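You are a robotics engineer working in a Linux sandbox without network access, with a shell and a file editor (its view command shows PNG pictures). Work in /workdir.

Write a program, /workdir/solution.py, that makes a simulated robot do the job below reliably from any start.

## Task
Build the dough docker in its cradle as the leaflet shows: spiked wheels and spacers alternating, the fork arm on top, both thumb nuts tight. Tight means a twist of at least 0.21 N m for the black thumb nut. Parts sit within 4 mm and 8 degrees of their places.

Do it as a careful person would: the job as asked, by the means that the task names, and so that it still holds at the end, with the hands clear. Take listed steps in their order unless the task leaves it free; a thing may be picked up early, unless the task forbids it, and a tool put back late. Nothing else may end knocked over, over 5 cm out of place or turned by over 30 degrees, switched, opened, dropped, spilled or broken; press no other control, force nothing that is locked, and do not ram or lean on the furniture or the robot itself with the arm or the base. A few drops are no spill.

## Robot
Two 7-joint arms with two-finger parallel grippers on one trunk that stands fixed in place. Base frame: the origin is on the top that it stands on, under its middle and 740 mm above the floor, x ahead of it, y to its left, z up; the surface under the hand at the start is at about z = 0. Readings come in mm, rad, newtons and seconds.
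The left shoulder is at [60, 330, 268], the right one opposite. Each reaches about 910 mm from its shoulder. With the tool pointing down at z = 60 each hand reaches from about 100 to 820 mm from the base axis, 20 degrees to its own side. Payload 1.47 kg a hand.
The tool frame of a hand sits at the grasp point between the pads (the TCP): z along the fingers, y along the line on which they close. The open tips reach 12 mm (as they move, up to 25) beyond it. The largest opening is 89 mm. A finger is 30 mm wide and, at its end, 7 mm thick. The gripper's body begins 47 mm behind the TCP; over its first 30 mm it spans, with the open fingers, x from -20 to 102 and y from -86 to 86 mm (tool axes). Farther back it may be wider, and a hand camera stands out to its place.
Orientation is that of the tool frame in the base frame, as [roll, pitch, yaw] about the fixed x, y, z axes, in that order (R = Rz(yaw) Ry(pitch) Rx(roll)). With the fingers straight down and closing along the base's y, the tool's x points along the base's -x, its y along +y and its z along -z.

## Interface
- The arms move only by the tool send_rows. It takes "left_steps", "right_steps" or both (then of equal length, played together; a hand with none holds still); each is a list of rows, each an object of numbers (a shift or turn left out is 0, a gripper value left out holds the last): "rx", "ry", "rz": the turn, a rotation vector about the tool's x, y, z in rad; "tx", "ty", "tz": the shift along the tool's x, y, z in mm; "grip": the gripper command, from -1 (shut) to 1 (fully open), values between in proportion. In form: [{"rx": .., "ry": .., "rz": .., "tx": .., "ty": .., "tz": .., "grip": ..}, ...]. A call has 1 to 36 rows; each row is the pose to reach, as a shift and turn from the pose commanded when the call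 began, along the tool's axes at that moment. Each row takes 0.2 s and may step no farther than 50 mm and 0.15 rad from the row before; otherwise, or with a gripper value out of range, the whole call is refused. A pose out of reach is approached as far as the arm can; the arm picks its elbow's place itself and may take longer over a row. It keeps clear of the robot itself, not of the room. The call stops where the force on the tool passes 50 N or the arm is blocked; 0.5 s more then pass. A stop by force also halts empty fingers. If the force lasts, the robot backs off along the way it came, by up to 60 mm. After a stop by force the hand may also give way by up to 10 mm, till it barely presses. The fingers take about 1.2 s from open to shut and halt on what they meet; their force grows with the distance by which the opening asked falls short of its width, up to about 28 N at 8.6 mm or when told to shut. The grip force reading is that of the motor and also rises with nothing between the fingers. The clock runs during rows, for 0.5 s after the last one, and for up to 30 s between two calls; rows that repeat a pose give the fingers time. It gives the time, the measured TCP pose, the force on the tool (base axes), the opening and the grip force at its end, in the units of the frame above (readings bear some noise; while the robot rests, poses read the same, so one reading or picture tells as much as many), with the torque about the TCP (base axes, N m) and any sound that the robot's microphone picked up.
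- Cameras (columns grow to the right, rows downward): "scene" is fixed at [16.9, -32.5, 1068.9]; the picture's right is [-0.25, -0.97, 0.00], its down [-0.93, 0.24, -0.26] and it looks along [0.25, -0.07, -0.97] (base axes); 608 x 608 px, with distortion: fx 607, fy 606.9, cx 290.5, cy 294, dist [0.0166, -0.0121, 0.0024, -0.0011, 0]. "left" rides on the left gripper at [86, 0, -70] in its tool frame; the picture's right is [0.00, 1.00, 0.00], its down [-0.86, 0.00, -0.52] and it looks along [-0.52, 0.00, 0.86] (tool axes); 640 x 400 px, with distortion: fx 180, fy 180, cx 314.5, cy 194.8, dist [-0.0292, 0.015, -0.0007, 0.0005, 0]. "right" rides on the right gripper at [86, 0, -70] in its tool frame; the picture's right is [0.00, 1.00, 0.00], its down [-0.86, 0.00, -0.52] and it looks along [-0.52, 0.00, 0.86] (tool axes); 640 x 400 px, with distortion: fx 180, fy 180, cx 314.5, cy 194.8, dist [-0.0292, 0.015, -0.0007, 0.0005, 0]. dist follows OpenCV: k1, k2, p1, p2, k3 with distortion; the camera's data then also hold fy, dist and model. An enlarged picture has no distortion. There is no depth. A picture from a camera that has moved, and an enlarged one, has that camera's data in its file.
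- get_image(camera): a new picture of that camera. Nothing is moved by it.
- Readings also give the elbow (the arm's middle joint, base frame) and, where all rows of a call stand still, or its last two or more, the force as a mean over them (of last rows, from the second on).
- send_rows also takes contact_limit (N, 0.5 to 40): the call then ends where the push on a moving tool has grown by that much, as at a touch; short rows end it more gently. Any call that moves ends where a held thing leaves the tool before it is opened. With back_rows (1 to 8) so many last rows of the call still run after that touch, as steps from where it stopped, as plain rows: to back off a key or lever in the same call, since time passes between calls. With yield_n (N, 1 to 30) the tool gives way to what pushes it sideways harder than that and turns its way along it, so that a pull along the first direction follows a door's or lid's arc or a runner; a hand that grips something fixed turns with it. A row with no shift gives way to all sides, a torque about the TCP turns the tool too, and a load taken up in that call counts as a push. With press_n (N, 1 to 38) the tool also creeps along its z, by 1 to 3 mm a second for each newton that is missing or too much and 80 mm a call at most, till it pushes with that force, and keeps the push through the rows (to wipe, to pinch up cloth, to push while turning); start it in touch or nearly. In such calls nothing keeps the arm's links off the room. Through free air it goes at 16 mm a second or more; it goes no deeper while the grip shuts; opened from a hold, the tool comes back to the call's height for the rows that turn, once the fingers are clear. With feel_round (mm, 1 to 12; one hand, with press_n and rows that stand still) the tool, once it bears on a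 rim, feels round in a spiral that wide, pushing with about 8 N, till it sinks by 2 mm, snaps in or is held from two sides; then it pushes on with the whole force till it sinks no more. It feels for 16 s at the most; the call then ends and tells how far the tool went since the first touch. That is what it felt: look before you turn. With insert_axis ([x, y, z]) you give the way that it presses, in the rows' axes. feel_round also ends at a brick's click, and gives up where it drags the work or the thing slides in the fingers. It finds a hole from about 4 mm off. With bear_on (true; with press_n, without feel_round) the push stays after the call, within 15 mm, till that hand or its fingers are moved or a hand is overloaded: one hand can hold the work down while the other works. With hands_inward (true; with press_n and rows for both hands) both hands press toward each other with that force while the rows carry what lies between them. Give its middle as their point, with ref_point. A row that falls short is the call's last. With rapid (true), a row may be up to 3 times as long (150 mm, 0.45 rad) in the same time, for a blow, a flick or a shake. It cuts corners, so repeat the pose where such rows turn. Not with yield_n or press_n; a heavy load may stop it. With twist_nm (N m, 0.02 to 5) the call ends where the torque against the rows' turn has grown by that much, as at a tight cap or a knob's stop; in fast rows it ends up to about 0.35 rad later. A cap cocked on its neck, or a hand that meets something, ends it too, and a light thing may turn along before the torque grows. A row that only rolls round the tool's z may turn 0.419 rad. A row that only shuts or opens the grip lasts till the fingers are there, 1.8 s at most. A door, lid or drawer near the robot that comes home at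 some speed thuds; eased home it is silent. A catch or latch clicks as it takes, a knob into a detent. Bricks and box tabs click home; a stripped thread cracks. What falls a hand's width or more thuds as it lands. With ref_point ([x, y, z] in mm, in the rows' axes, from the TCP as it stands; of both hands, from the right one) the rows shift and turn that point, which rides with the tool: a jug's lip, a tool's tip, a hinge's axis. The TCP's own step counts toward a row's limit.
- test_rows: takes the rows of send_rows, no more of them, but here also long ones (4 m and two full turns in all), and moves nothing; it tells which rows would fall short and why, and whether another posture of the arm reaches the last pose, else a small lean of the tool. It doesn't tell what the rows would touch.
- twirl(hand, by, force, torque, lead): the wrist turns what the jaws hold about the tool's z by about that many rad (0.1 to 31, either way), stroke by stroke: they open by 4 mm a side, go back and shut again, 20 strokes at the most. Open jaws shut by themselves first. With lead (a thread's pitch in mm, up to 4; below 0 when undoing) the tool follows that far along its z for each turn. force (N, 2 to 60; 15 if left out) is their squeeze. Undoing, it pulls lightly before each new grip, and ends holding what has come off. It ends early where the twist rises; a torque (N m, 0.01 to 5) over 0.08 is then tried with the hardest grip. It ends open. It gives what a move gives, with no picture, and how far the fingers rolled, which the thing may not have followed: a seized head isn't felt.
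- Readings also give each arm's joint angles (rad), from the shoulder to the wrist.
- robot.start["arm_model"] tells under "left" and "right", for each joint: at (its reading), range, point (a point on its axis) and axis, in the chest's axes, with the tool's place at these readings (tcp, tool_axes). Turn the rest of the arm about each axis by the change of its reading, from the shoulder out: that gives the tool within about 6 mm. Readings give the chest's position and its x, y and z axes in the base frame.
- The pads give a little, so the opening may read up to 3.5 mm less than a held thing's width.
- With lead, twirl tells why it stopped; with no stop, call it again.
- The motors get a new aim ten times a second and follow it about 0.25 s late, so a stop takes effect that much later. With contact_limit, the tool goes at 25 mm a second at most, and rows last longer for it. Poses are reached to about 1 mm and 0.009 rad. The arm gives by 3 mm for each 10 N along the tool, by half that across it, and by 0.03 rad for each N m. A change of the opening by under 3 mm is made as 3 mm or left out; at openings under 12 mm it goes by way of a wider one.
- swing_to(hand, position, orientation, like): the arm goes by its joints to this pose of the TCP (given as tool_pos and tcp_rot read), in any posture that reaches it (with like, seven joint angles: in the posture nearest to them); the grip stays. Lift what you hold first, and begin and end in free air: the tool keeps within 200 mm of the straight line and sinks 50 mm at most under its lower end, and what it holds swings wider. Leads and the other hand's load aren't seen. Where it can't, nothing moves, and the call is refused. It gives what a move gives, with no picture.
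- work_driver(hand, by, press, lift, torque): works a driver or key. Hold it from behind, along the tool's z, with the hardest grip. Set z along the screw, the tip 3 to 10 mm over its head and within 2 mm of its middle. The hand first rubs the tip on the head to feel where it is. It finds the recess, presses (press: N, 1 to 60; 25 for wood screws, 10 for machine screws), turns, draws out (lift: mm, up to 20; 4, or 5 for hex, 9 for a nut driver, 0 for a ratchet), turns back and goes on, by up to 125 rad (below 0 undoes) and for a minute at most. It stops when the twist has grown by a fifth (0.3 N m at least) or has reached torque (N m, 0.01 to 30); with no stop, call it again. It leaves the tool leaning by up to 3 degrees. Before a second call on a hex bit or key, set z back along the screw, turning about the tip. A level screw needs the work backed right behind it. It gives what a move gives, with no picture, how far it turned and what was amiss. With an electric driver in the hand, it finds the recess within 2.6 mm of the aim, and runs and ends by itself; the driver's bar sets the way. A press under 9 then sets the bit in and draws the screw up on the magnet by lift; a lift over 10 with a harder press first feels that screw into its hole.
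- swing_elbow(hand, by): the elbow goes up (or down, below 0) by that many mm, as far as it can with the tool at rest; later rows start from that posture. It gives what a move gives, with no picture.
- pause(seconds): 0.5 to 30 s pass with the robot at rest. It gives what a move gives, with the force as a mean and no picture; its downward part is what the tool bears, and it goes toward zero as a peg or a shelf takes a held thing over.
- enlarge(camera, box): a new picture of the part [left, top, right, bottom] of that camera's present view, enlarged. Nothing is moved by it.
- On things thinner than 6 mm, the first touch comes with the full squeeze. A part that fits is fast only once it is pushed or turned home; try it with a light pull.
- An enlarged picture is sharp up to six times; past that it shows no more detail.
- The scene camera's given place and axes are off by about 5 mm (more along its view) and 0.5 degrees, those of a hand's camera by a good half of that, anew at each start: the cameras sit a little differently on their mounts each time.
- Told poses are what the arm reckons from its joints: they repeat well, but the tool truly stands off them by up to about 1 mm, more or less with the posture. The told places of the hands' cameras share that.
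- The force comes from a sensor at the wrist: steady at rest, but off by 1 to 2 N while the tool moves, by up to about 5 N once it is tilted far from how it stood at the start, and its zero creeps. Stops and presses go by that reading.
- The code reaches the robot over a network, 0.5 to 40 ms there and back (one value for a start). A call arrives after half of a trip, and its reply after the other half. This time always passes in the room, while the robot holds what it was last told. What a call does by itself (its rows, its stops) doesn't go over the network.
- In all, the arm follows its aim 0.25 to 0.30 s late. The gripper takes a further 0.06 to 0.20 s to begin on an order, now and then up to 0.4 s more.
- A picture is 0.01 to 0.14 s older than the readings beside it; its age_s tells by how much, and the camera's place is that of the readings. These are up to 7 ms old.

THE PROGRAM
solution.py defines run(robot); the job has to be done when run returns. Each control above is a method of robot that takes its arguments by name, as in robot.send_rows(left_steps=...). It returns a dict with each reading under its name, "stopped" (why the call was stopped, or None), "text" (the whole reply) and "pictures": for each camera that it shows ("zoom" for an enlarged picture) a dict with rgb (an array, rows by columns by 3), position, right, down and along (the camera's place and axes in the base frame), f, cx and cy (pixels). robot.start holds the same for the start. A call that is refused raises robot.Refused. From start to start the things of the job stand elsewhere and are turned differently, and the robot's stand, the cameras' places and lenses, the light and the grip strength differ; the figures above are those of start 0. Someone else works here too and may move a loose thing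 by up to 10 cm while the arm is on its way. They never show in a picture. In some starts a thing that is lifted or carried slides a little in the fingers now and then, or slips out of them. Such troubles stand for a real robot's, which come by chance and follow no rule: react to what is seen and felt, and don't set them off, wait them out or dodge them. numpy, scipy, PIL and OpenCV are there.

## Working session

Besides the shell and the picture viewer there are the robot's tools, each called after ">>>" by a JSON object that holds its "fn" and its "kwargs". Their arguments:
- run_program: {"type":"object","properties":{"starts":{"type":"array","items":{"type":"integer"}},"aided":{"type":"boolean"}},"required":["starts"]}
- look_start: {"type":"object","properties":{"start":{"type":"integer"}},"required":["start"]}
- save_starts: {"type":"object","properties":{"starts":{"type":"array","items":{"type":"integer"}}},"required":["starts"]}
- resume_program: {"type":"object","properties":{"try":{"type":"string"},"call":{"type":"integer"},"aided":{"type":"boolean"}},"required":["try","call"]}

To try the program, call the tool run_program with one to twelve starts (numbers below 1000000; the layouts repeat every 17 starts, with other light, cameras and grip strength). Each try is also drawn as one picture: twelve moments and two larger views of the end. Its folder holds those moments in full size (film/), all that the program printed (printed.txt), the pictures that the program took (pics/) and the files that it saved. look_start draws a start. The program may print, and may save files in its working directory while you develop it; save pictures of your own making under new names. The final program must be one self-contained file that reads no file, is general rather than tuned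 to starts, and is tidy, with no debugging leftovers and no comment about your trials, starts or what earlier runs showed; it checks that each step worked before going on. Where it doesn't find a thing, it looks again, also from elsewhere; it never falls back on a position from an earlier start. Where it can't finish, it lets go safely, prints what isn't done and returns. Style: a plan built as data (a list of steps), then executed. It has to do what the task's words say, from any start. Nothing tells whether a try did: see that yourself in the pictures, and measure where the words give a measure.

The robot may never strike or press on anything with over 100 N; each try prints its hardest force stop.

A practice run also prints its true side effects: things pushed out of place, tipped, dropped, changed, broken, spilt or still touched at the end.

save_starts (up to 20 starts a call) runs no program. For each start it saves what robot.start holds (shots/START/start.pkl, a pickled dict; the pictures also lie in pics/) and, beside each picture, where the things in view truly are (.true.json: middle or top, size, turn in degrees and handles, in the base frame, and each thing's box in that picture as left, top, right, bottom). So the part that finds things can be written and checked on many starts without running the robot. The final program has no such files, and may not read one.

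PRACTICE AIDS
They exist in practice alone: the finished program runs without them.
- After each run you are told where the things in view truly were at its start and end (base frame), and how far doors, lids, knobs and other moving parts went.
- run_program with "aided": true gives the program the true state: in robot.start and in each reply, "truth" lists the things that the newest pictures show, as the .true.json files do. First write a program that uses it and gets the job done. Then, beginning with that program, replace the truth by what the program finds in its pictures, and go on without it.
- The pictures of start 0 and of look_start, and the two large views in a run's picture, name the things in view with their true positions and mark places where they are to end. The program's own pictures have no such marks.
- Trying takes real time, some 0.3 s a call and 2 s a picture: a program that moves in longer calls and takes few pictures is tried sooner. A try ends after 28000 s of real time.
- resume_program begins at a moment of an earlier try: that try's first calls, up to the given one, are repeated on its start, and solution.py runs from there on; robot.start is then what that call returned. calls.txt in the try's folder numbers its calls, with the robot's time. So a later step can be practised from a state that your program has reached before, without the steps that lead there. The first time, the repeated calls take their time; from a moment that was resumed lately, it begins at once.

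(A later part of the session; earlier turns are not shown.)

```bash
cd /workdir && cat src/a_base.py src/b_shapes.py src/c_parts.py
```

```text
"""Builds the dough docker in its cradle: frame, wheels and spacers, fork arm, thumb nuts.

Lengths are in mm, angles in rad, poses are 4 x 4 matrices in the base frame.
"""
import contextlib
import copy
import functools
import itertools
import math
from dataclasses import dataclass, replace

import cv2
import numpy as np
from scipy import ndimage
from scipy.spatial.transform import Rotation

# ---------------------------------------------------------------- geometry

UP = np.array([0.0, 0.0, 1.0])


class Trouble(Exception):
    """A step did not work out."""


class NoWay(Trouble):
    """An arm cannot get there, and has not tried to."""


def wrap(angle, period=2 * math.pi):
    return (angle + period / 2) % period - period / 2


def unit(vector):
    return vector / np.linalg.norm(vector, axis=-1, keepdims=True)


def pose(position=(0, 0, 0), turn=(0, 0, 0)):
    """A pose from a position and a rotation vector."""
    result = np.eye(4)
    result[:3, :3] = cv2.Rodrigues(np.array(turn, float))[0]
    result[:3, 3] = position
    return result


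def upright(position, yaw=0.0):
    return pose(position, (0, 0, yaw))


def shifted(frame, shift):
    result = frame.copy()
    result[:3, 3] += shift
    return result


def turned_about(point, turn):
    return pose(point, turn) @ pose(-np.asarray(point, float))


def turn_of(frame):
    return Rotation.from_matrix(frame[:3, :3]).as_rotvec()


def yaw_of(frame):
    return math.atan2(frame[1, 0], frame[0, 0])


def tilt_of(frame):
    return math.acos(np.clip(frame[2, 2], -1, 1))


def apply(frame, points):
    return np.asarray(points, float) @ frame[:3, :3].T + frame[:3, 3]


def inverse(frame):
    return np.linalg.inv(frame)


def tool_pose(position, heading, lean=0.0):
    """Fingers down, the camera looking toward `heading`; a lean above 0 raises the camera."""
    return upright(position, heading) @ np.diag([-1.0, 1.0, -1.0, 1.0]) @ pose(turn=(0, lean, 0))


def heading_of(tool):
    return math.atan2(-tool[0, 1], tool[1, 1])


def twist_between(start, end):
    """The shift and the rotation vector that lead from one pose to another, in the first one's axes."""
    change = inverse(start) @ end
    return np.array([change[:3, 3], turn_of(change)])


def between(start, end, pace):
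    """Poses along the straight way from one pose to another, at most `pace` mm apart."""
    twist = twist_between(start, end)
    count = max(math.ceil(max(np.linalg.norm(twist, axis=1) * (1, 200)) / pace), 1)
    return [start @ pose(*twist * (index + 1) / count) for index in range(count)]


def level_distance(one, other):
    return math.hypot(one[0] - other[0], one[1] - other[1])


def grid(*axes):
    """All points of the lattice spanned by the given coordinates."""
    return np.stack(np.meshgrid(*axes, indexing="ij"), -1).reshape(-1, len(axes)).astype(float)


def compass(angles):
    angles = np.asarray(angles, float)
    return np.stack([np.cos(angles), np.sin(angles), np.zeros_like(angles)], -1)


# ---------------------------------------------------------------- solids and their edges

@dataclass
class Solid:
    """A box, or a cylinder about its z, given by its middle's pose and its half sizes."""
    frame: np.ndarray
    half: np.ndarray
    round: bool = False

    def at(self, frame):
        return Solid(frame @ self.frame, self.half, self.round)

    def local(self, points):
        return (points - self.frame[:3, 3]) @ self.frame[:3, :3]

    def distance(self, points):
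        """The points' distances from the surface, below 0 inside."""
        local = np.abs(self.local(points))
        if self.round:
            local = np.stack([np.hypot(local[..., 0], local[..., 1]), local[..., 2]], -1)
        over = local - self.half[-local.shape[-1]:]
        return np.linalg.norm(np.maximum(over, 0), axis=-1) + np.minimum(over.max(-1), 0)

    def hides(self, eye, points, swell):
        """Which points lie behind this solid, grown by `swell`, as seen from the eye."""
        start = self.local(eye)
        way = self.local(points) - start + 1e-9
        half = self.half + swell
        near, far = np.sort([(-half - start) / way, (half - start) / way], axis=0)
        enter, leave = np.maximum(near.max(-1), 0), np.minimum(far.min(-1), 1)
        if self.round:
            square = (way[:, :2] ** 2).sum(-1)
            middle = -(way[:, :2] @ start[:2]) / square
            spread = np.sqrt(np.maximum(middle ** 2 - (start[:2] @ start[:2] - half[0] ** 2) / square, 0))
            enter, leave = np.maximum(enter, middle - spread), np.minimum(leave, middle + spread)
        return enter < leave

    def skin(self, spacing):
        """Points spread over the surface."""
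        counts = np.ceil(2 * self.half / spacing).astype(int) + 1
        points = grid(*(np.linspace(-1, 1, count) for count in counts))
        points = points[np.abs(points).max(1) == 1]
        if self.round:
            points[:, :2] /= np.maximum(np.linalg.norm(points[:, :2], axis=1, keepdims=True), 1)
        return apply(self.frame, points * self.half)


def box(x, y, z):
    spans = np.sort(np.array([x, y, z], float))
    return Solid(pose(spans.mean(1)), (spans[:, 1] - spans[:, 0]) / 2)


def cylinder(radius, z, frame=np.eye(4)):
    return Solid(frame @ pose((0, 0, np.mean(z))), np.array([radius, radius, (z[1] - z[0]) / 2]), True)


def rod(start, end, radius):
    way = end - start
    turn = unit(np.cross(UP, way) + 1e-9) * math.acos(unit(way)[2])
    return cylinder(radius, (0, np.linalg.norm(way)), pose(start, turn))


def is_clear(points, solids, margin=0.3):
    """Whether all the points keep a margin from all the solids."""
    few = points[::max(len(points) // 400, 1)]
    middle = few.mean(0)
    radius = np.linalg.norm(few - middle, axis=1).max()
    return not any(solid.distance(middle) < radius + margin + 30 and solid.distance(few).min() < margin + 30
                   and solid.distance(points).min() < margin for solid in solids)


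# A sample of an edge is a row of seven: a point, the edge's direction there and a radius. With a
# radius the point lies on the axis of something round, whose outline shows that far beside it.

def ring(radius, z, count=24):
    angles = np.arange(count) * 2 * math.pi / count
    return np.column_stack([radius * compass(angles) + z * UP, compass(angles + math.pi / 2), np.zeros(count)])


def stroke(start, end, count, radii=(0, 0)):
    start, end = np.array(start, float), np.array(end, float)
    parts = (np.arange(count)[:, None] + 0.5) / count
    return np.column_stack([start + parts * (end - start), np.tile(unit(end - start), (count, 1)),
                            radii[0] + parts * (radii[1] - radii[0])])


def flanks(start, end, radii, count):
    return np.vstack([stroke(start, end, count, side * np.array(radii)) for side in (1, -1)])


def rectangle(x, y, z, counts):
    corners = [(x[0], y[0], z), (x[1], y[0], z), (x[1], y[1], z), (x[0], y[1], z)]
    return np.vstack([stroke(corners[side - 1], corners[side], counts[1 - side % 2]) for side in range(4)])


def placed(frame, *edges):
    edges = np.vstack(edges)
    return np.column_stack([apply(frame, edges[:, :3]), edges[:, 3:6] @ frame[:3, :3].T, edges[:, 6]])


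# ---------------------------------------------------------------- the parts

@dataclass(eq=False)
class Grip:
    """A way to hold a part, in the part's axes."""
    width: float            # between the jaws
    bite: float             # how far the tips reach past the point held
    point: tuple = (0, 0, 0)
    heading: float = 0.0
    lean: float = 0.0
    spread: float = 0.0     # how far to either side of the point held the pads meet the part

    def tool(self, turn=0.0):
        """The tool's pose, with the grip turned about the part's z."""
        return (upright(0, turn) @ tool_pose(self.point, self.heading, self.lean)
                @ pose((0, 0, self.bite - tip_reach(self.width))))


@dataclass(eq=False)
class Shape:
    """What a kind of thing looks like and how much room it takes, in its own frame."""
    name: str
    solids: list                # hide its own edges
    edges: np.ndarray
    count: int = 1
    rim: list = ()              # take up room as well
    holder: list = ()           # what it stands on at first
    period: float = 2 * math.pi  # it looks the same after this turn about z; 0 for any turn
    reversible: bool = False
    face: float = None          # the height of the edges that give it away from above
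    tint: str = None            # the colour that gives it away
    floors: tuple = ()          # heights that it may rest on
    tilts: tuple = ()           # tilts, in degrees, that it may rest at
    grips: list = ()            # from which it can be fitted, the best first

    def __post_init__(self):
        self.bulk = [*self.solids, *self.rim]
        self.hull = np.vstack([solid.skin(max(solid.half) / 4) for solid in self.bulk])
        self.size = float(np.linalg.norm(self.hull, axis=1).max())
        self.turns = np.arange(0, 2 * math.pi - 0.01, self.period or math.pi / 12)

    def foot(self, frame):
        """The height of its lowest point in that pose."""
        return float(apply(frame, self.hull)[:, 2].min())

    def has_room(self, frame, solids):
        """Whether its middle, in that pose, lies outside all the solids."""
        return is_clear(apply(frame, [self.hull.mean(0)]), solids, 2)

    def gap(self, frame):
        """How far it hovers, in that pose, above the nearest of its floors."""
        return min((self.foot(frame) - floor for floor in self.floors), key=abs)


BOARD_TOP = 14.0
PERCHES = (18.0, 23.0, 32.0)    # the tops of the stands, the cradle's plate and the parts, where a dropped part may lie
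AXLE, POST = pose((-85, 0, 0)), pose((-25, 0, 0))
COLLAR_TOP, SHOULDER, STUD_TOP, HANDLE_HEIGHT = 11.0, 137.6, 154.6, 74.0
HANDLE_MIDDLE = pose((48.5, 0, HANDLE_HEIGHT), (0, math.pi / 2, 0))
SEAT = pose((55, 0, 0))
POCKET_DEPTH = 8.0
LEAFLET = Solid(pose((258, 272, 113), (0, 0.53, 0)), np.array([15.0, 225, 155]))    # from the board's middle


def model_handle():
    edges = [flanks((0, 0, -45.5), (0, 0, 45.5), (13.5, 13.5), 10), ring(13.5, -47.5, 16), ring(13.5, 47.5, 16)]
    return Shape("handle", [cylinder(13.5, (-47.5, 47.5))], np.vstack(edges))


def model_frame():
    solids = [box((-100, -10), (-13, 13), (0, 7.2)), cylinder(10.5, (0, COLLAR_TOP), AXLE),
              HANDLE.solids[0].at(HANDLE_MIDDLE), cylinder(9.5, (-51.5, 51.5), HANDLE_MIDDLE),
              cylinder(5, (-73.5, -48.5), HANDLE_MIDDLE)]
    edges = [rectangle((-99.5, -10.5), (-12.5, 12.5), 7.6, (10, 5)), placed(AXLE, ring(10.5, COLLAR_TOP, 16)),
             placed(HANDLE_MIDDLE, HANDLE.edges)]
    for column, radius in ((AXLE, 6.0), (POST, 7.0)):
        solids += [cylinder(radius, (0, SHOULDER - 1), column), cylinder(3, (SHOULDER - 1, STUD_TOP - 1), column)]
        edges.append(placed(column, flanks((0, 0, 15), (0, 0, 134), (radius, radius), 8), ring(2, STUD_TOP, 16),
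                            flanks((0, 0, 140), (0, 0, 153), (3, 3), 3), ring(radius, SHOULDER - 1, 16),
                            ring(radius - 1, SHOULDER, 16)))
    stand = [box((-115, 90), (-80, 25), (-4, 0)), box((58, 78), (-14, 14), (0, 60))]
    studs = [cylinder(3.5, (SHOULDER - 1, STUD_TOP), column) for column in (AXLE, POST)]
    by_handle = [Grip(27.0, 13.0, (8, 0, 78), lean=lean) for lean in (0.58, 0.3, 0.8, 0.16)]
    by_post = [Grip(14.0, bite, (-25, 0, 92), side * math.pi / 2, lean)      # for a frame that lies on its side
               for bite, lean in ((0.0, -0.8), (3.0, -1.0)) for side in (1, -1)]
    return Shape("frame", solids, np.vstack(edges), rim=studs, holder=stand, tint="blue", floors=(18, 23, BOARD_TOP),
                 grips=by_handle + by_post)


def model_cradle():
    """The cradle, with the middle of its pocket's floor as the origin."""
    rest = (112.3, 127.3)
    solids = [box((-90.2, 159.8), (-50, 50), (-9, 0)), box(rest, (-19.7, 19.7), (0, 60))]
    edges = [rectangle((-89.4, 159.0), (-49.2, 49.2), 0, (14, 7))]
    for side in (1, -1):
        solids += [box((-52, 52), (14 * side, 20 * side), (0, POCKET_DEPTH)),
                   box((46 * side, 52 * side), (-20, 20), (0, POCKET_DEPTH)),
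                   box(rest, (15 * side, 19.7 * side), (60, 74))]
        edges += [rectangle(rest, (15 * side, 19.7 * side), 74, (3, 1)),
                  *(stroke((x, 19.7 * side, 3), (x, 19.7 * side, 71), 6) for x in rest)]
    for length, width in ((51.9, 19.9), (46.0, 14.0)):
        edges += [rectangle((-length, length), (-width, width), z, (12, 6)) for z in (0, 7.8)]
    return Shape("cradle", solids, np.vstack(edges), face=7.8, floors=(BOARD_TOP,))


def model_wheel():
    spike = np.vstack([flanks((18.5, 0, 0), (26, 0, 0), (3.2, 2.3), 2), stroke((28.5, -1, 0), (28.5, 1, 0), 1)])
    edges = [ring(17, 4.3), ring(6.5, 4.3, 16), *(placed(upright(0, k * math.pi / 6), spike) for k in range(12))]
    peg = [box((-30, 30), (-30, 30), (-17, -13)), cylinder(10, (-13, -5)), cylinder(5.5, (-5, 5))]
    return Shape("spiked wheel", [cylinder(17, (-4.3, 4.3))], np.vstack(edges), 7,
                 rim=[cylinder(28.5, (-2, 2)), cylinder(16, (-5, 5))], holder=peg, period=math.pi / 6,
                 reversible=True, face=0.0, floors=(26, BOARD_TOP, 0), tilts=(15, 30, 50),
                 grips=[Grip(54.7, bite, heading=math.pi / 12, spread=7.4) for bite in (5.0, 3.0)])


def model_spacer():
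    edges = [flanks((0, 0, -3.8), (0, 0, 3.8), (12.5, 12.5), 3)]
    for z in (3.8, -3.8):
        edges += [ring(12.5, z), ring(6.5, z, 16)]
    return Shape("spacer", [cylinder(12.5, (-3.8, 3.8))], np.vstack(edges), 6, rim=[cylinder(11.8, (-4.5, 4.5))],
                 period=0, reversible=True, tint="blue", floors=(BOARD_TOP, 0), tilts=(22, 45, 68, 90),
                 grips=[Grip(25.0, 3.0)])


def model_fork():
    edges = [rectangle((-44.6, 44.6), (-12.6, 12.6), 3, (10, 4)),
             *(placed(pose((x, 0, 0)), ring(4, 3, 20)) for x in (-30, 30))]
    rails = [box((x - 3, x + 3), (-19, 19), (-11, -3)) for x in (-15, 15)]
    return Shape("fork arm", [box((-45, 45), (-13, 13), (-3, 3))], np.vstack(edges), holder=rails, period=math.pi,
                 reversible=True, face=3.0, floors=(26, BOARD_TOP, 0), tilts=(15, 30), grips=[Grip(26.0, 2.0)])


def model_nut():
    edges = [ring(14.3, 8.5), ring(4, 8.5, 16), ring(14.3, -4.5), flanks((0, 0, -4), (0, 0, 8), (14.8, 14.8), 4),
             ring(6.7, -8.3, 16), flanks((0, 0, -8), (0, 0, -5), (7.2, 7.2), 2)]
    return Shape("thumb nut", [cylinder(14.3, (-4.5, 8.5)), cylinder(6.7, (-8.3, -4.5))], np.vstack(edges), 2,
                 rim=[cylinder(14.9, (-4, 8))], period=0, face=8.5, tint="dark", floors=(BOARD_TOP, 0),
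                 tilts=(22, 45, 68, 90, 120, 150, 180), grips=[Grip(30.0, 4.0)])


def model_board():
    """The work board, with its top's middle as the origin; its holder is the room around it."""
    room = [box((-900, 900), (-1200, 1400), (-100, -BOARD_TOP)), box((-900, 900), (-900, -565), (-100, 1500)),
            box((365, 900), (-1200, 1400), (-100, 1500)), box((-300, 900), (817, 1400), (-100, 500)),
            cylinder(130, (-20, 30), pose((-15, 717, 0))), LEAFLET]
    return Shape("board", [box((-160, 160), (-440, 440), (-BOARD_TOP, 0))],
                 rectangle((-160, 160), (-440, 440), 0, (20, 50)), holder=room)


HANDLE = model_handle()
FRAME, CRADLE, WHEEL, SPACER, FORK, NUT, BOARD = (model() for model in (
    model_frame, model_cradle, model_wheel, model_spacer, model_fork, model_nut, model_board))


@dataclass(eq=False)
class Thing:
    """A thing whose pose is known."""
    shape: Shape
    frame: np.ndarray
    width: float = 0.0      # between the jaws, while it is held

    @property
    def position(self):
        return self.frame[:3, 3]

    @property
    def lies_flat(self):
        return abs(self.frame[2, 2]) > 0.99

    @property
    def solids(self):
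        return [solid.at(self.frame) for solid in self.shape.bulk]

    @property
    def hull(self):
        return apply(self.frame, self.shape.hull)
```

```bash
cd /workdir && cat src/d_view.py src/e_fit.py
```

```text
# ---------------------------------------------------------------- pictures

FAINT_EDGE = 0.08


def camera_frame(picture):
    """The told pose of a picture's camera: x to the right, y down, z along its view."""
    result = np.eye(4)
    axes = np.column_stack([picture["right"], picture["down"], picture["along"]])
    result[:3, :3] = Rotation.from_matrix(axes).as_matrix()
    result[:3, 3] = picture["position"]
    return result


def lookup(image, pixels):
    """An image's values at pixels given in an array of rows by columns by 2."""
    return cv2.remap(image, pixels.astype(np.float32), None, cv2.INTER_LINEAR, borderMode=cv2.BORDER_REPLICATE)


def slant_field(image, sigma):
    """Each pixel's edge normal at twice its angle, as long as the edge is clear (0 to 1)."""
    dx, dy = (cv2.Sobel(image, -1, *order, scale=1 / 8) for order in ((1, 0), (0, 1)))
    xx, yy, xy = (dx * dx).sum(-1), (dy * dy).sum(-1), (dx * dy).sum(-1)
    faint = (FAINT_EDGE * (image.mean(-1) + 20) / (2 * sigma + 1)) ** 2
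    return np.dstack([xx - yy, 2 * xy]) / (xx + yy + faint)[..., None]


def slant(directions):
    """What slant_field holds on a clear edge that runs in the given direction."""
    x, y = unit(directions).T
    return np.column_stack([y * y - x * x, -2 * x * y])


class View:
    """A picture, its camera's pose, and the solids known to stand in front of the camera."""

    def __init__(self, picture, mend=np.eye(4), screens=()):
        self.rgb = picture["rgb"]
        self.frame = camera_frame(picture) @ mend
        self.focal = np.array([picture["f"], picture.get("fy", picture["f"])])
        self.middle = np.array([picture["cx"], picture["cy"]])
        self.distortion = picture.get("dist")
        self.size = np.array(self.rgb.shape[1::-1])
        self.screens = list(screens)
        self.blurred, self.slants = {}, {}

    @property
    def eye(self):
        return self.frame[:3, 3]

    def project(self, points):
        local = (np.asarray(points, float) - self.eye) @ self.frame[:3, :3]
        flat = local[..., :2] / np.maximum(local[..., 2:], 1e-3)
        if self.distortion is not None:
            square = np.minimum((flat ** 2).sum(-1, keepdims=True), 5.0)
            flat = flat * (1 + self.distortion[0] * square + self.distortion[1] * square ** 2)
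        return self.middle + self.focal * flat

    def grain(self, point):
        """The size of a pixel at a point."""
        return max(float((point - self.eye) @ self.frame[:3, 2]), 1.0) / self.focal[0]

    def shows(self, points):
        pixels = self.project(points)
        seen = ((pixels > 3) & (pixels < self.size - 4)).all(-1)
        rays = unit(points - self.eye)
        for screen in self.screens:
            middle = screen.frame[:3, 3] - self.eye
            tangent = middle @ middle - screen.half @ screen.half
            near = seen & (rays @ middle > (math.sqrt(tangent) if tangent > 0 else -np.inf))
            if near.any():
                seen[near] = ~screen.hides(self.eye, points[near], 0.7)
        return seen

    def behind(self, screens):
        """The same view with more solids in front of the camera."""
        view = copy.copy(self)
        view.screens = self.screens + screens
        return view

    def blur(self, pixels):
        """The picture blurred by about that many pixels, and the exact number."""
        sigma = 2 ** (round(2 * math.log2(max(pixels, 0.7))) / 2)
        if sigma not in self.blurred:
            self.blurred[sigma] = cv2.GaussianBlur(self.rgb.astype(np.float32), (0, 0), sigma)
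        return self.blurred[sigma], sigma

    def onto(self, point, height):
        """Where the line of sight through a point meets a height."""
        return self.eye + (point - self.eye) * (height - self.eye[2]) / (point[2] - self.eye[2])

    def from_above(self, xs, ys, height):
        """The picture redrawn on a level lattice (rows along y), and where it is valid."""
        points = grid(xs, ys, [height])
        pixels = self.project(points).reshape(len(xs), len(ys), 2).transpose(1, 0, 2)
        return lookup(self.blur(0)[0], pixels), self.shows(points).reshape(len(xs), len(ys)).T

    def outline(self, shape, frame):
        """The visible edge points of a shape, and the way across the edge at each."""
        edges = placed(frame, shape.edges)
        across = np.cross(edges[:, 3:6], unit(edges[:, :3] - self.eye))
        seen = np.linalg.norm(across, axis=1) > 0.15
        across = unit(across + 1e-9)
        points = edges[:, :3] + across * edges[:, 6:]
        seen &= self.shows(points)
        for solid in shape.solids:
            seen &= ~solid.at(frame).hides(self.eye, points, -0.25)
        return points, across, seen

    def edges_near(self, points, across, reach):
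        """For each point, how far across the likeliest edge lies, and how clear it is from 0 to 1."""
        grain = self.grain(points.mean(0))
        step = max(reach / 8, grain / 2)
        image, sigma = self.blur(0.8 * step / grain)
        offsets = np.arange(-10, 11) * step
        profile = lookup(image, self.project(points[:, None] + across[:, None] * offsets[:, None]))
        slope = np.linalg.norm(profile[:, 2:] - profile[:, :-2], axis=-1)
        contrast = slope * (sigma + 0.5) * grain / step / (profile.mean((1, 2))[:, None] + 20)
        clear = (contrast ** 2 / (contrast ** 2 + FAINT_EDGE ** 2))[:, 1:-1]
        before, here, after = slope[:, :-2], slope[:, 1:-1], slope[:, 2:]
        peaks = (here > before) & (here >= after)
        where = offsets[2:-2] + step * (before - after) / np.minimum(2 * (before + after) - 4 * here, -1e-6)
        merit = peaks * clear * np.sqrt(here) * np.exp(-(offsets[2:-2] / (6 * step)) ** 2)
        best = np.arange(len(points)), merit.argmax(1)
        return (where * peaks)[best], (clear * peaks)[best]

    def agreement(self, shape, frame, shifts, scale):
        """For each shift of a shape, how well the picture's edges run along its outline, up to 1."""
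        points, across, seen = self.outline(shape, frame)
        if seen.sum() < 8:
            return np.zeros(len(shifts))
        points, along = points[seen], np.cross(unit(points - self.eye), across)[seen]
        image, sigma = self.blur(scale / self.grain(frame[:3, 3]))
        if sigma not in self.slants:
            self.slants[sigma] = slant_field(image, sigma)
        wanted = slant(self.project(points + 0.1 * along) - self.project(points))
        found = lookup(self.slants[sigma], self.project(points + shifts[:, None]))
        return np.einsum("spk,pk->s", found, wanted) / max(len(points), 0.3 * len(seen))


# ---------------------------------------------------------------- fitting shapes to pictures

# How far a pose may be off: along and about the thing's own x, y and z.
LYING = np.array([8, 8, 1.5, 0.01, 0.01, 0.2])
ANYHOW = np.array([8, 8, 8, 0.3, 0.3, 0.2])
SETTLED = np.array([3, 3, 0.4, 0.01, 0.01, 0.1])
SEATED = np.array([1.5, 1.5, 0.4, 0.01, 0.01, 0.1])
HELD = np.array([3, 3, 3, 0.08, 0.08, 0.08])
BOARD_PLAY = np.array([15, 15, 0, 0, 0, 0.03])
CAMERA_PLAY = np.array([3, 3, 5, 0.006, 0.006, 0.006])

# The support that earns a closer look, that confirms a known thing, that counts as seen, as clearly seen,
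# and that leaves no doubt.
HINT, FAIR, SURE, CLEAR, PLAIN = 0.4, 0.5, 0.58, 0.72, 0.8
FLAT = (0,)


def fit(shape, frame, views, spread, reach=3.0, camera_spread=np.zeros(6)):
    """Draws a shape onto the edges within reach in the views. With a camera spread it also moves
    their cameras, all by the same step. Returns the shape's pose and that step."""
    scale = np.r_[spread, camera_spread]
    moved, mend = np.zeros(12), np.eye(4)
    for reach in np.r_[np.geomspace(reach, 0.6, 2 + round(2 * math.log2(reach / 0.6))), 0.6]:
        slopes, offsets, weights, tolerances = [], [], [], []
        for view in views:
            points, across, seen = view.outline(shape, frame)
            if seen.sum() < 8:
                continue
            points, across = points[seen], across[seen]
            offset, clear = view.edges_near(points, across, reach)
            twists = []
            for origin in (frame, view.frame):
                normal = across @ origin[:3, :3]
                twists.append(np.hstack([normal, np.cross(apply(inverse(origin), points), normal)]))
            slopes.append(np.hstack([twists[0], -twists[1]]) * scale)
            offsets.append(offset)
            noise = 0.05 + 0.1 * reach + 0.5 * view.grain(frame[:3, 3])
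            weights.append(clear / noise ** 2 * min(1, 25 / len(points)))
            tolerances.append(np.full(len(points), 1.5 * noise + 0.1 * reach))
        if not slopes:
            break
        slopes, offsets, weights, tolerances = map(np.concatenate, (slopes, offsets, weights, tolerances))
        step = np.zeros(12)
        for leniency in (3, 2, 1, 1):
            weighed = slopes.T * weights / (1 + ((offsets - slopes @ step) / (leniency * tolerances)) ** 2) ** 2
            step = np.linalg.solve(weighed @ slopes + np.eye(12), weighed @ offsets - moved)
        moved += step
        own, camera = (pose(*twist) for twist in (step * scale).reshape(2, 2, 3))
        frame, mend = frame @ own, mend @ camera
        for view in views:
            view.frame = view.frame @ camera
    return frame, mend


def blueness(rgb):
    return (rgb[..., 2] - rgb[..., 0]) / (rgb[..., 2] + rgb[..., 0] + 20)


def belies_nut(frame, view):
    """Whether the colours speak against a nut in that pose: its knob is grey, and only its hub is bright."""
    facing = unit(apply(inverse(frame), view.eye))[2]
    circles = [apply(frame, ring(*circle)[:, :3]) for circle in ((5.3, math.copysign(8.4, facing)), (11.5, 2))]
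    circles = [points[view.shows(points)] for points in circles]
    if min(map(len, circles)) < 6:
        return False
    inner, outer = (np.median(lookup(view.blur(0)[0], view.project(points)[None])[0], axis=0) for points in circles)
    return abs(blueness(outer)) > 0.13 or abs(facing) > 0.75 and (inner.sum() > 1.5 * outer.sum()) == (facing > 0)


def support(shape, frame, views):
    """The share of a shape's outline that lies on clear edges which run its way, from 0 to 1."""
    shares = []
    for view in views:
        points, across, seen = view.outline(shape, frame)
        if seen.sum() >= 8:
            offset, clear = view.edges_near(points[seen], across[seen], 0.6)
            grain = view.grain(frame[:3, 3])
            close = np.mean(clear * np.exp(-(offset / (0.35 + grain)) ** 2))
            along = view.agreement(shape, frame, np.zeros((1, 3)), 0.3)[0]
            shares.append(math.sqrt(max(close * along, 0)) * (0.6 if shape is NUT and belies_nut(frame, view) else 1))
    return float(np.mean(shares)) if shares else 0.0


def likeliest(shape, guesses, shifts, views, count):
    """Tries each guessed pose at each shift, and returns the poses that agree best with the views."""
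    ranked = []
    for guess in guesses:
        scores = sum(view.agreement(shape, guess, shifts, 1.0) for view in views)
        ranked.append((scores.max(), shifted(guess, shifts[scores.argmax()])))
    return [guess for _, guess in sorted(ranked, key=lambda entry: -entry[0])[:count]]


def best_fit(shape, guesses, views, spread, reach=3.0):
    """Fits a shape from each of the guessed poses; returns the best support with its pose."""
    fitted = [fit(shape, guess, views, spread, reach)[0] for guess in guesses]
    return max(((support(shape, frame, views), frame) for frame in fitted), key=lambda entry: entry[0])


def best_match(shape, guesses, shifts, views, spread, tries=4):
    return best_fit(shape, likeliest(shape, guesses, shifts, views, tries), views, spread)


def find_in_fingers(load, tool, pads, view):
    """The support and the pose of a held part, which may have slid, swung or rolled between the pads."""
    shape = load.shape
    best = best_fit(shape, [tool @ load.frame], [view], HELD, 2.0)
    if best[0] > CLEAR:
        return best
    swings, rolls, pivot = math.ceil(shape.size / 8), int(shape.size // 35), apply(inverse(load.frame), pads)
    guesses = [tool @ turned_about(pads, (0, swing, 0)) @ load.frame @ turned_about(pivot, (roll, 0, 0))
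               for swing in np.linspace(-0.3, 0.3, 2 * swings + 1) for roll in np.arange(-rolls, rolls + 1) * 0.04]
    slides = grid(np.arange(-12, 12.1, 1.5), [0], np.arange(-9, 9.1, 1.5)) @ tool[:3, :3].T
    rough = [fit(shape, guess, [view], HELD)[0] for guess in likeliest(shape, guesses, slides, [view], 8 + 4 * rolls)]
    slid = best_fit(shape, rough, [view], HELD, 2.0)
    return slid if slid[0] > best[0] + 0.04 else best


def level_shifts(radius):
    steps = np.arange(-radius, radius + 0.1, 1.5)
    return grid(steps, steps, [0])


def stances(shape, spot, view, tilts, floors):
    """Poses in which a shape may rest on the view's line of sight through a spot, turned about like it."""
    yaws = (-0.09, 0, 0.09) if shape.period and tilts == FLAT else (0,)
    for tilt, yaw, floor in itertools.product(np.radians(tilts), yaws, floors):
        for bearing in np.arange(12 if 0 < tilt < 3 else 1) * math.pi / 6:
            frame = pose(turn=tilt * compass(bearing)) @ upright(0, yaw_of(spot) + yaw)
            yield shifted(frame, view.onto(spot[:3, 3], floor - shape.foot(frame)))


def fallen_frame(spot, views):
    """The support and the pose of a frame that may lie in any way. Its handle is looked for along the first
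    view's line of sight through the spot's, and the rest all round that handle."""
    seen = spot @ HANDLE_MIDDLE
    sight = unit(seen[:3, 3] - views[0].eye)
    normal = unit(np.cross(sight, seen[:3, 2]))
    guesses = [shifted(turned_about(seen[:3, 3], normal * pitch) @ seen, depth * sight)
               for depth in np.arange(-36, 110, 18) for pitch in (0, -0.3, 0.3, -0.6, 0.6)]
    handle = best_fit(HANDLE, guesses, views, ANYHOW, 10.0)[1]
    rolled = [handle @ pose(turn=(flip, 0, 0)) @ upright(0, roll) @ inverse(HANDLE_MIDDLE)
              for flip in (0, math.pi) for roll in np.arange(0, 2 * math.pi, 0.04)]
    rough = [fit(FRAME, guess, views, ANYHOW, 8.0)[0] for guess in likeliest(FRAME, rolled, level_shifts(3), views, 12)]
    return best_fit(FRAME, rough, views, ANYHOW)


def recognise(shape, spot, views, radius=7.5, flat_only=False):
    """The support and the pose of a shape near a spot, lying flat on one of its floors or else in any way."""
    def match(tilts, floors, spread, tries):
        guesses = [guess for guess in stances(shape, spot, views[0], tilts, floors)
                   if shape.has_room(guess, views[0].screens)]
        return best_match(shape, guesses or [spot], level_shifts(radius), views, spread, tries)

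    flat = match(FLAT, shape.floors, LYING * (1, 1, 3, 2, 2, 1), 4)
    if flat[0] > PLAIN or flat_only or shape is CRADLE:
        return flat
    others = ([fallen_frame(spot, views)] if shape is FRAME
              else [match(shape.tilts, shape.floors, ANYHOW, 6), match(FLAT, PERCHES, ANYHOW, 3)])
    other = max(others, key=lambda entry: entry[0])
    return other if other[0] > flat[0] + 0.03 else flat


def outline_spots(shape, view, xs, ys):
    """Poses where the picture, seen from above, has edges like those of the shape's face."""
    height = shape.floors[0] - shape.foot(np.eye(4))
    image, valid = view.from_above(xs, ys, height + shape.face)
    field = (slant_field(cv2.GaussianBlur(image, (0, 0), 0.8), 1.2) * valid[..., None]).astype(np.float32)
    edges = shape.edges[np.abs(shape.edges[:, 2] - shape.face) < 0.5]
    edges[:, :3] += np.cross(edges[:, 3:6], UP) * edges[:, 6:]
    pitch = xs[1] - xs[0]
    half = math.ceil(np.linalg.norm(edges[:, :2], axis=1).max() / pitch) + 1
    field = np.pad(field, ((half, half), (half, half), (0, 0)))
    span = min(shape.period, math.pi)
    yaws = np.linspace(0, span, max(math.ceil(span * half / 3), 1), endpoint=False)
    best, best_yaw = np.zeros(valid.shape), np.zeros(valid.shape)
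    for yaw in yaws:
        turned = placed(upright(0, yaw), edges)
        pattern = np.zeros((2 * half + 1, 2 * half + 1, 2), np.float32)
        columns, rows = np.round(turned[:, :2] / pitch).astype(int).T + half
        np.add.at(pattern, (rows, columns), slant(turned[:, 3:5]) / len(edges))
        score = cv2.matchTemplate(field, pattern, cv2.TM_CCORR)
        best_yaw[score > best] = yaw
        best = np.maximum(best, score)
    rows, columns = np.nonzero((best == ndimage.maximum_filter(best, 25)) & (best > 0.4))
    order = np.argsort(-best[rows, columns])[:shape.count + 4]
    return [upright((xs[column], ys[row], height), best_yaw[row, column] + turn)
            for row, column in zip(rows[order], columns[order]) for turn in (0, math.pi)[:1 + (shape.period > span)]]


def tint_spots(shape, view, xs, ys):
    """Poses where the picture has a patch of the shape's colour and of about its size."""
    height = 18 + HANDLE_HEIGHT if shape is FRAME else BOARD_TOP + 11
    image, valid = view.from_above(xs, ys, height)
    if shape.tint == "blue":
        mask = blueness(image) > 0.17
    else:
        red = image[..., 0].astype(np.uint8)
        mask = red < 0.72 * cv2.medianBlur(red, 71)
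    mask = ndimage.binary_opening(ndimage.binary_fill_holes(mask & valid), iterations=2)
    labels, count = ndimage.label(mask)
    spots = []
    for index in range(1, count + 1):
        rows, columns = np.nonzero(labels == index)
        points = np.column_stack([xs[columns], ys[rows], np.full(len(rows), height)])
        area = len(points) * (xs[1] - xs[0]) ** 2
        if shape is FRAME and area > 1500:
            long_way = np.linalg.eigh(np.cov(points[:, :2].T))[1][:, 1]
            for turn in (0, math.pi):
                yaw = math.atan2(long_way[1], long_way[0]) + turn
                spots.append(upright(points.mean(0), yaw) @ pose(-HANDLE_MIDDLE[:3, 3]))
        elif shape is not FRAME and 120 < area < 2000:
            spots.append(pose(points.mean(0)))
    return spots


def spots(shape, view, area):
    """Poses worth trying for a shape in the part of the picture that shows an area."""
    xs, ys = (np.arange(values.min(), values.max(), 1.2) for values in area.T[:2])
    return ((outline_spots(shape, view, xs, ys) if shape.face is not None else [])
            + (tint_spots(shape, view, xs, ys) if shape.tint else []))


def board_pose(views):
    """The board-sized rectangle that holds the most brown: its share of brown and its pose."""
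    pitch = 5.0
    xs, ys, offsets = np.arange(0, 800, pitch), np.arange(-1000, 1000, pitch), np.arange(-550, 551, pitch)
    brown = np.zeros((len(ys), len(xs)), np.float32)
    for view in views:
        image, valid = view.from_above(xs, ys, BOARD_TOP)
        if valid.any():
            redness = (image[..., 0] - image[..., 1]) / (image[..., 0] + image[..., 1] + 10)
            redness -= np.percentile(redness[valid], 30)
            least = np.clip(np.percentile(redness[valid], 93) / 2, 0.012, 0.03)
            brown[valid & (cv2.blur(redness, (3, 3)) > least) & (ndimage.maximum_filter(redness, 9) < 0.17)] = 1
    options = []
    for yaw in np.radians(np.arange(-30, 31, 1.5)):
        outside = BOARD.solids[0].at(upright(0, yaw)).distance(grid(offsets, offsets, [-1]))
        pattern = (2.0 * (outside < 0) - (outside < 40)).reshape(len(offsets), -1).T
        share = cv2.filter2D(brown, -1, pattern / (outside < 0).sum(), borderType=cv2.BORDER_CONSTANT)
        row, column = np.unravel_index(share.argmax(), share.shape)
        options.append((share.max(), upright((xs[column], ys[row], BOARD_TOP), yaw)))
    share, frame = max(options, key=lambda option: option[0])
    return share, fit(BOARD, frame, views, BOARD_PLAY, reach=25)[0]
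```

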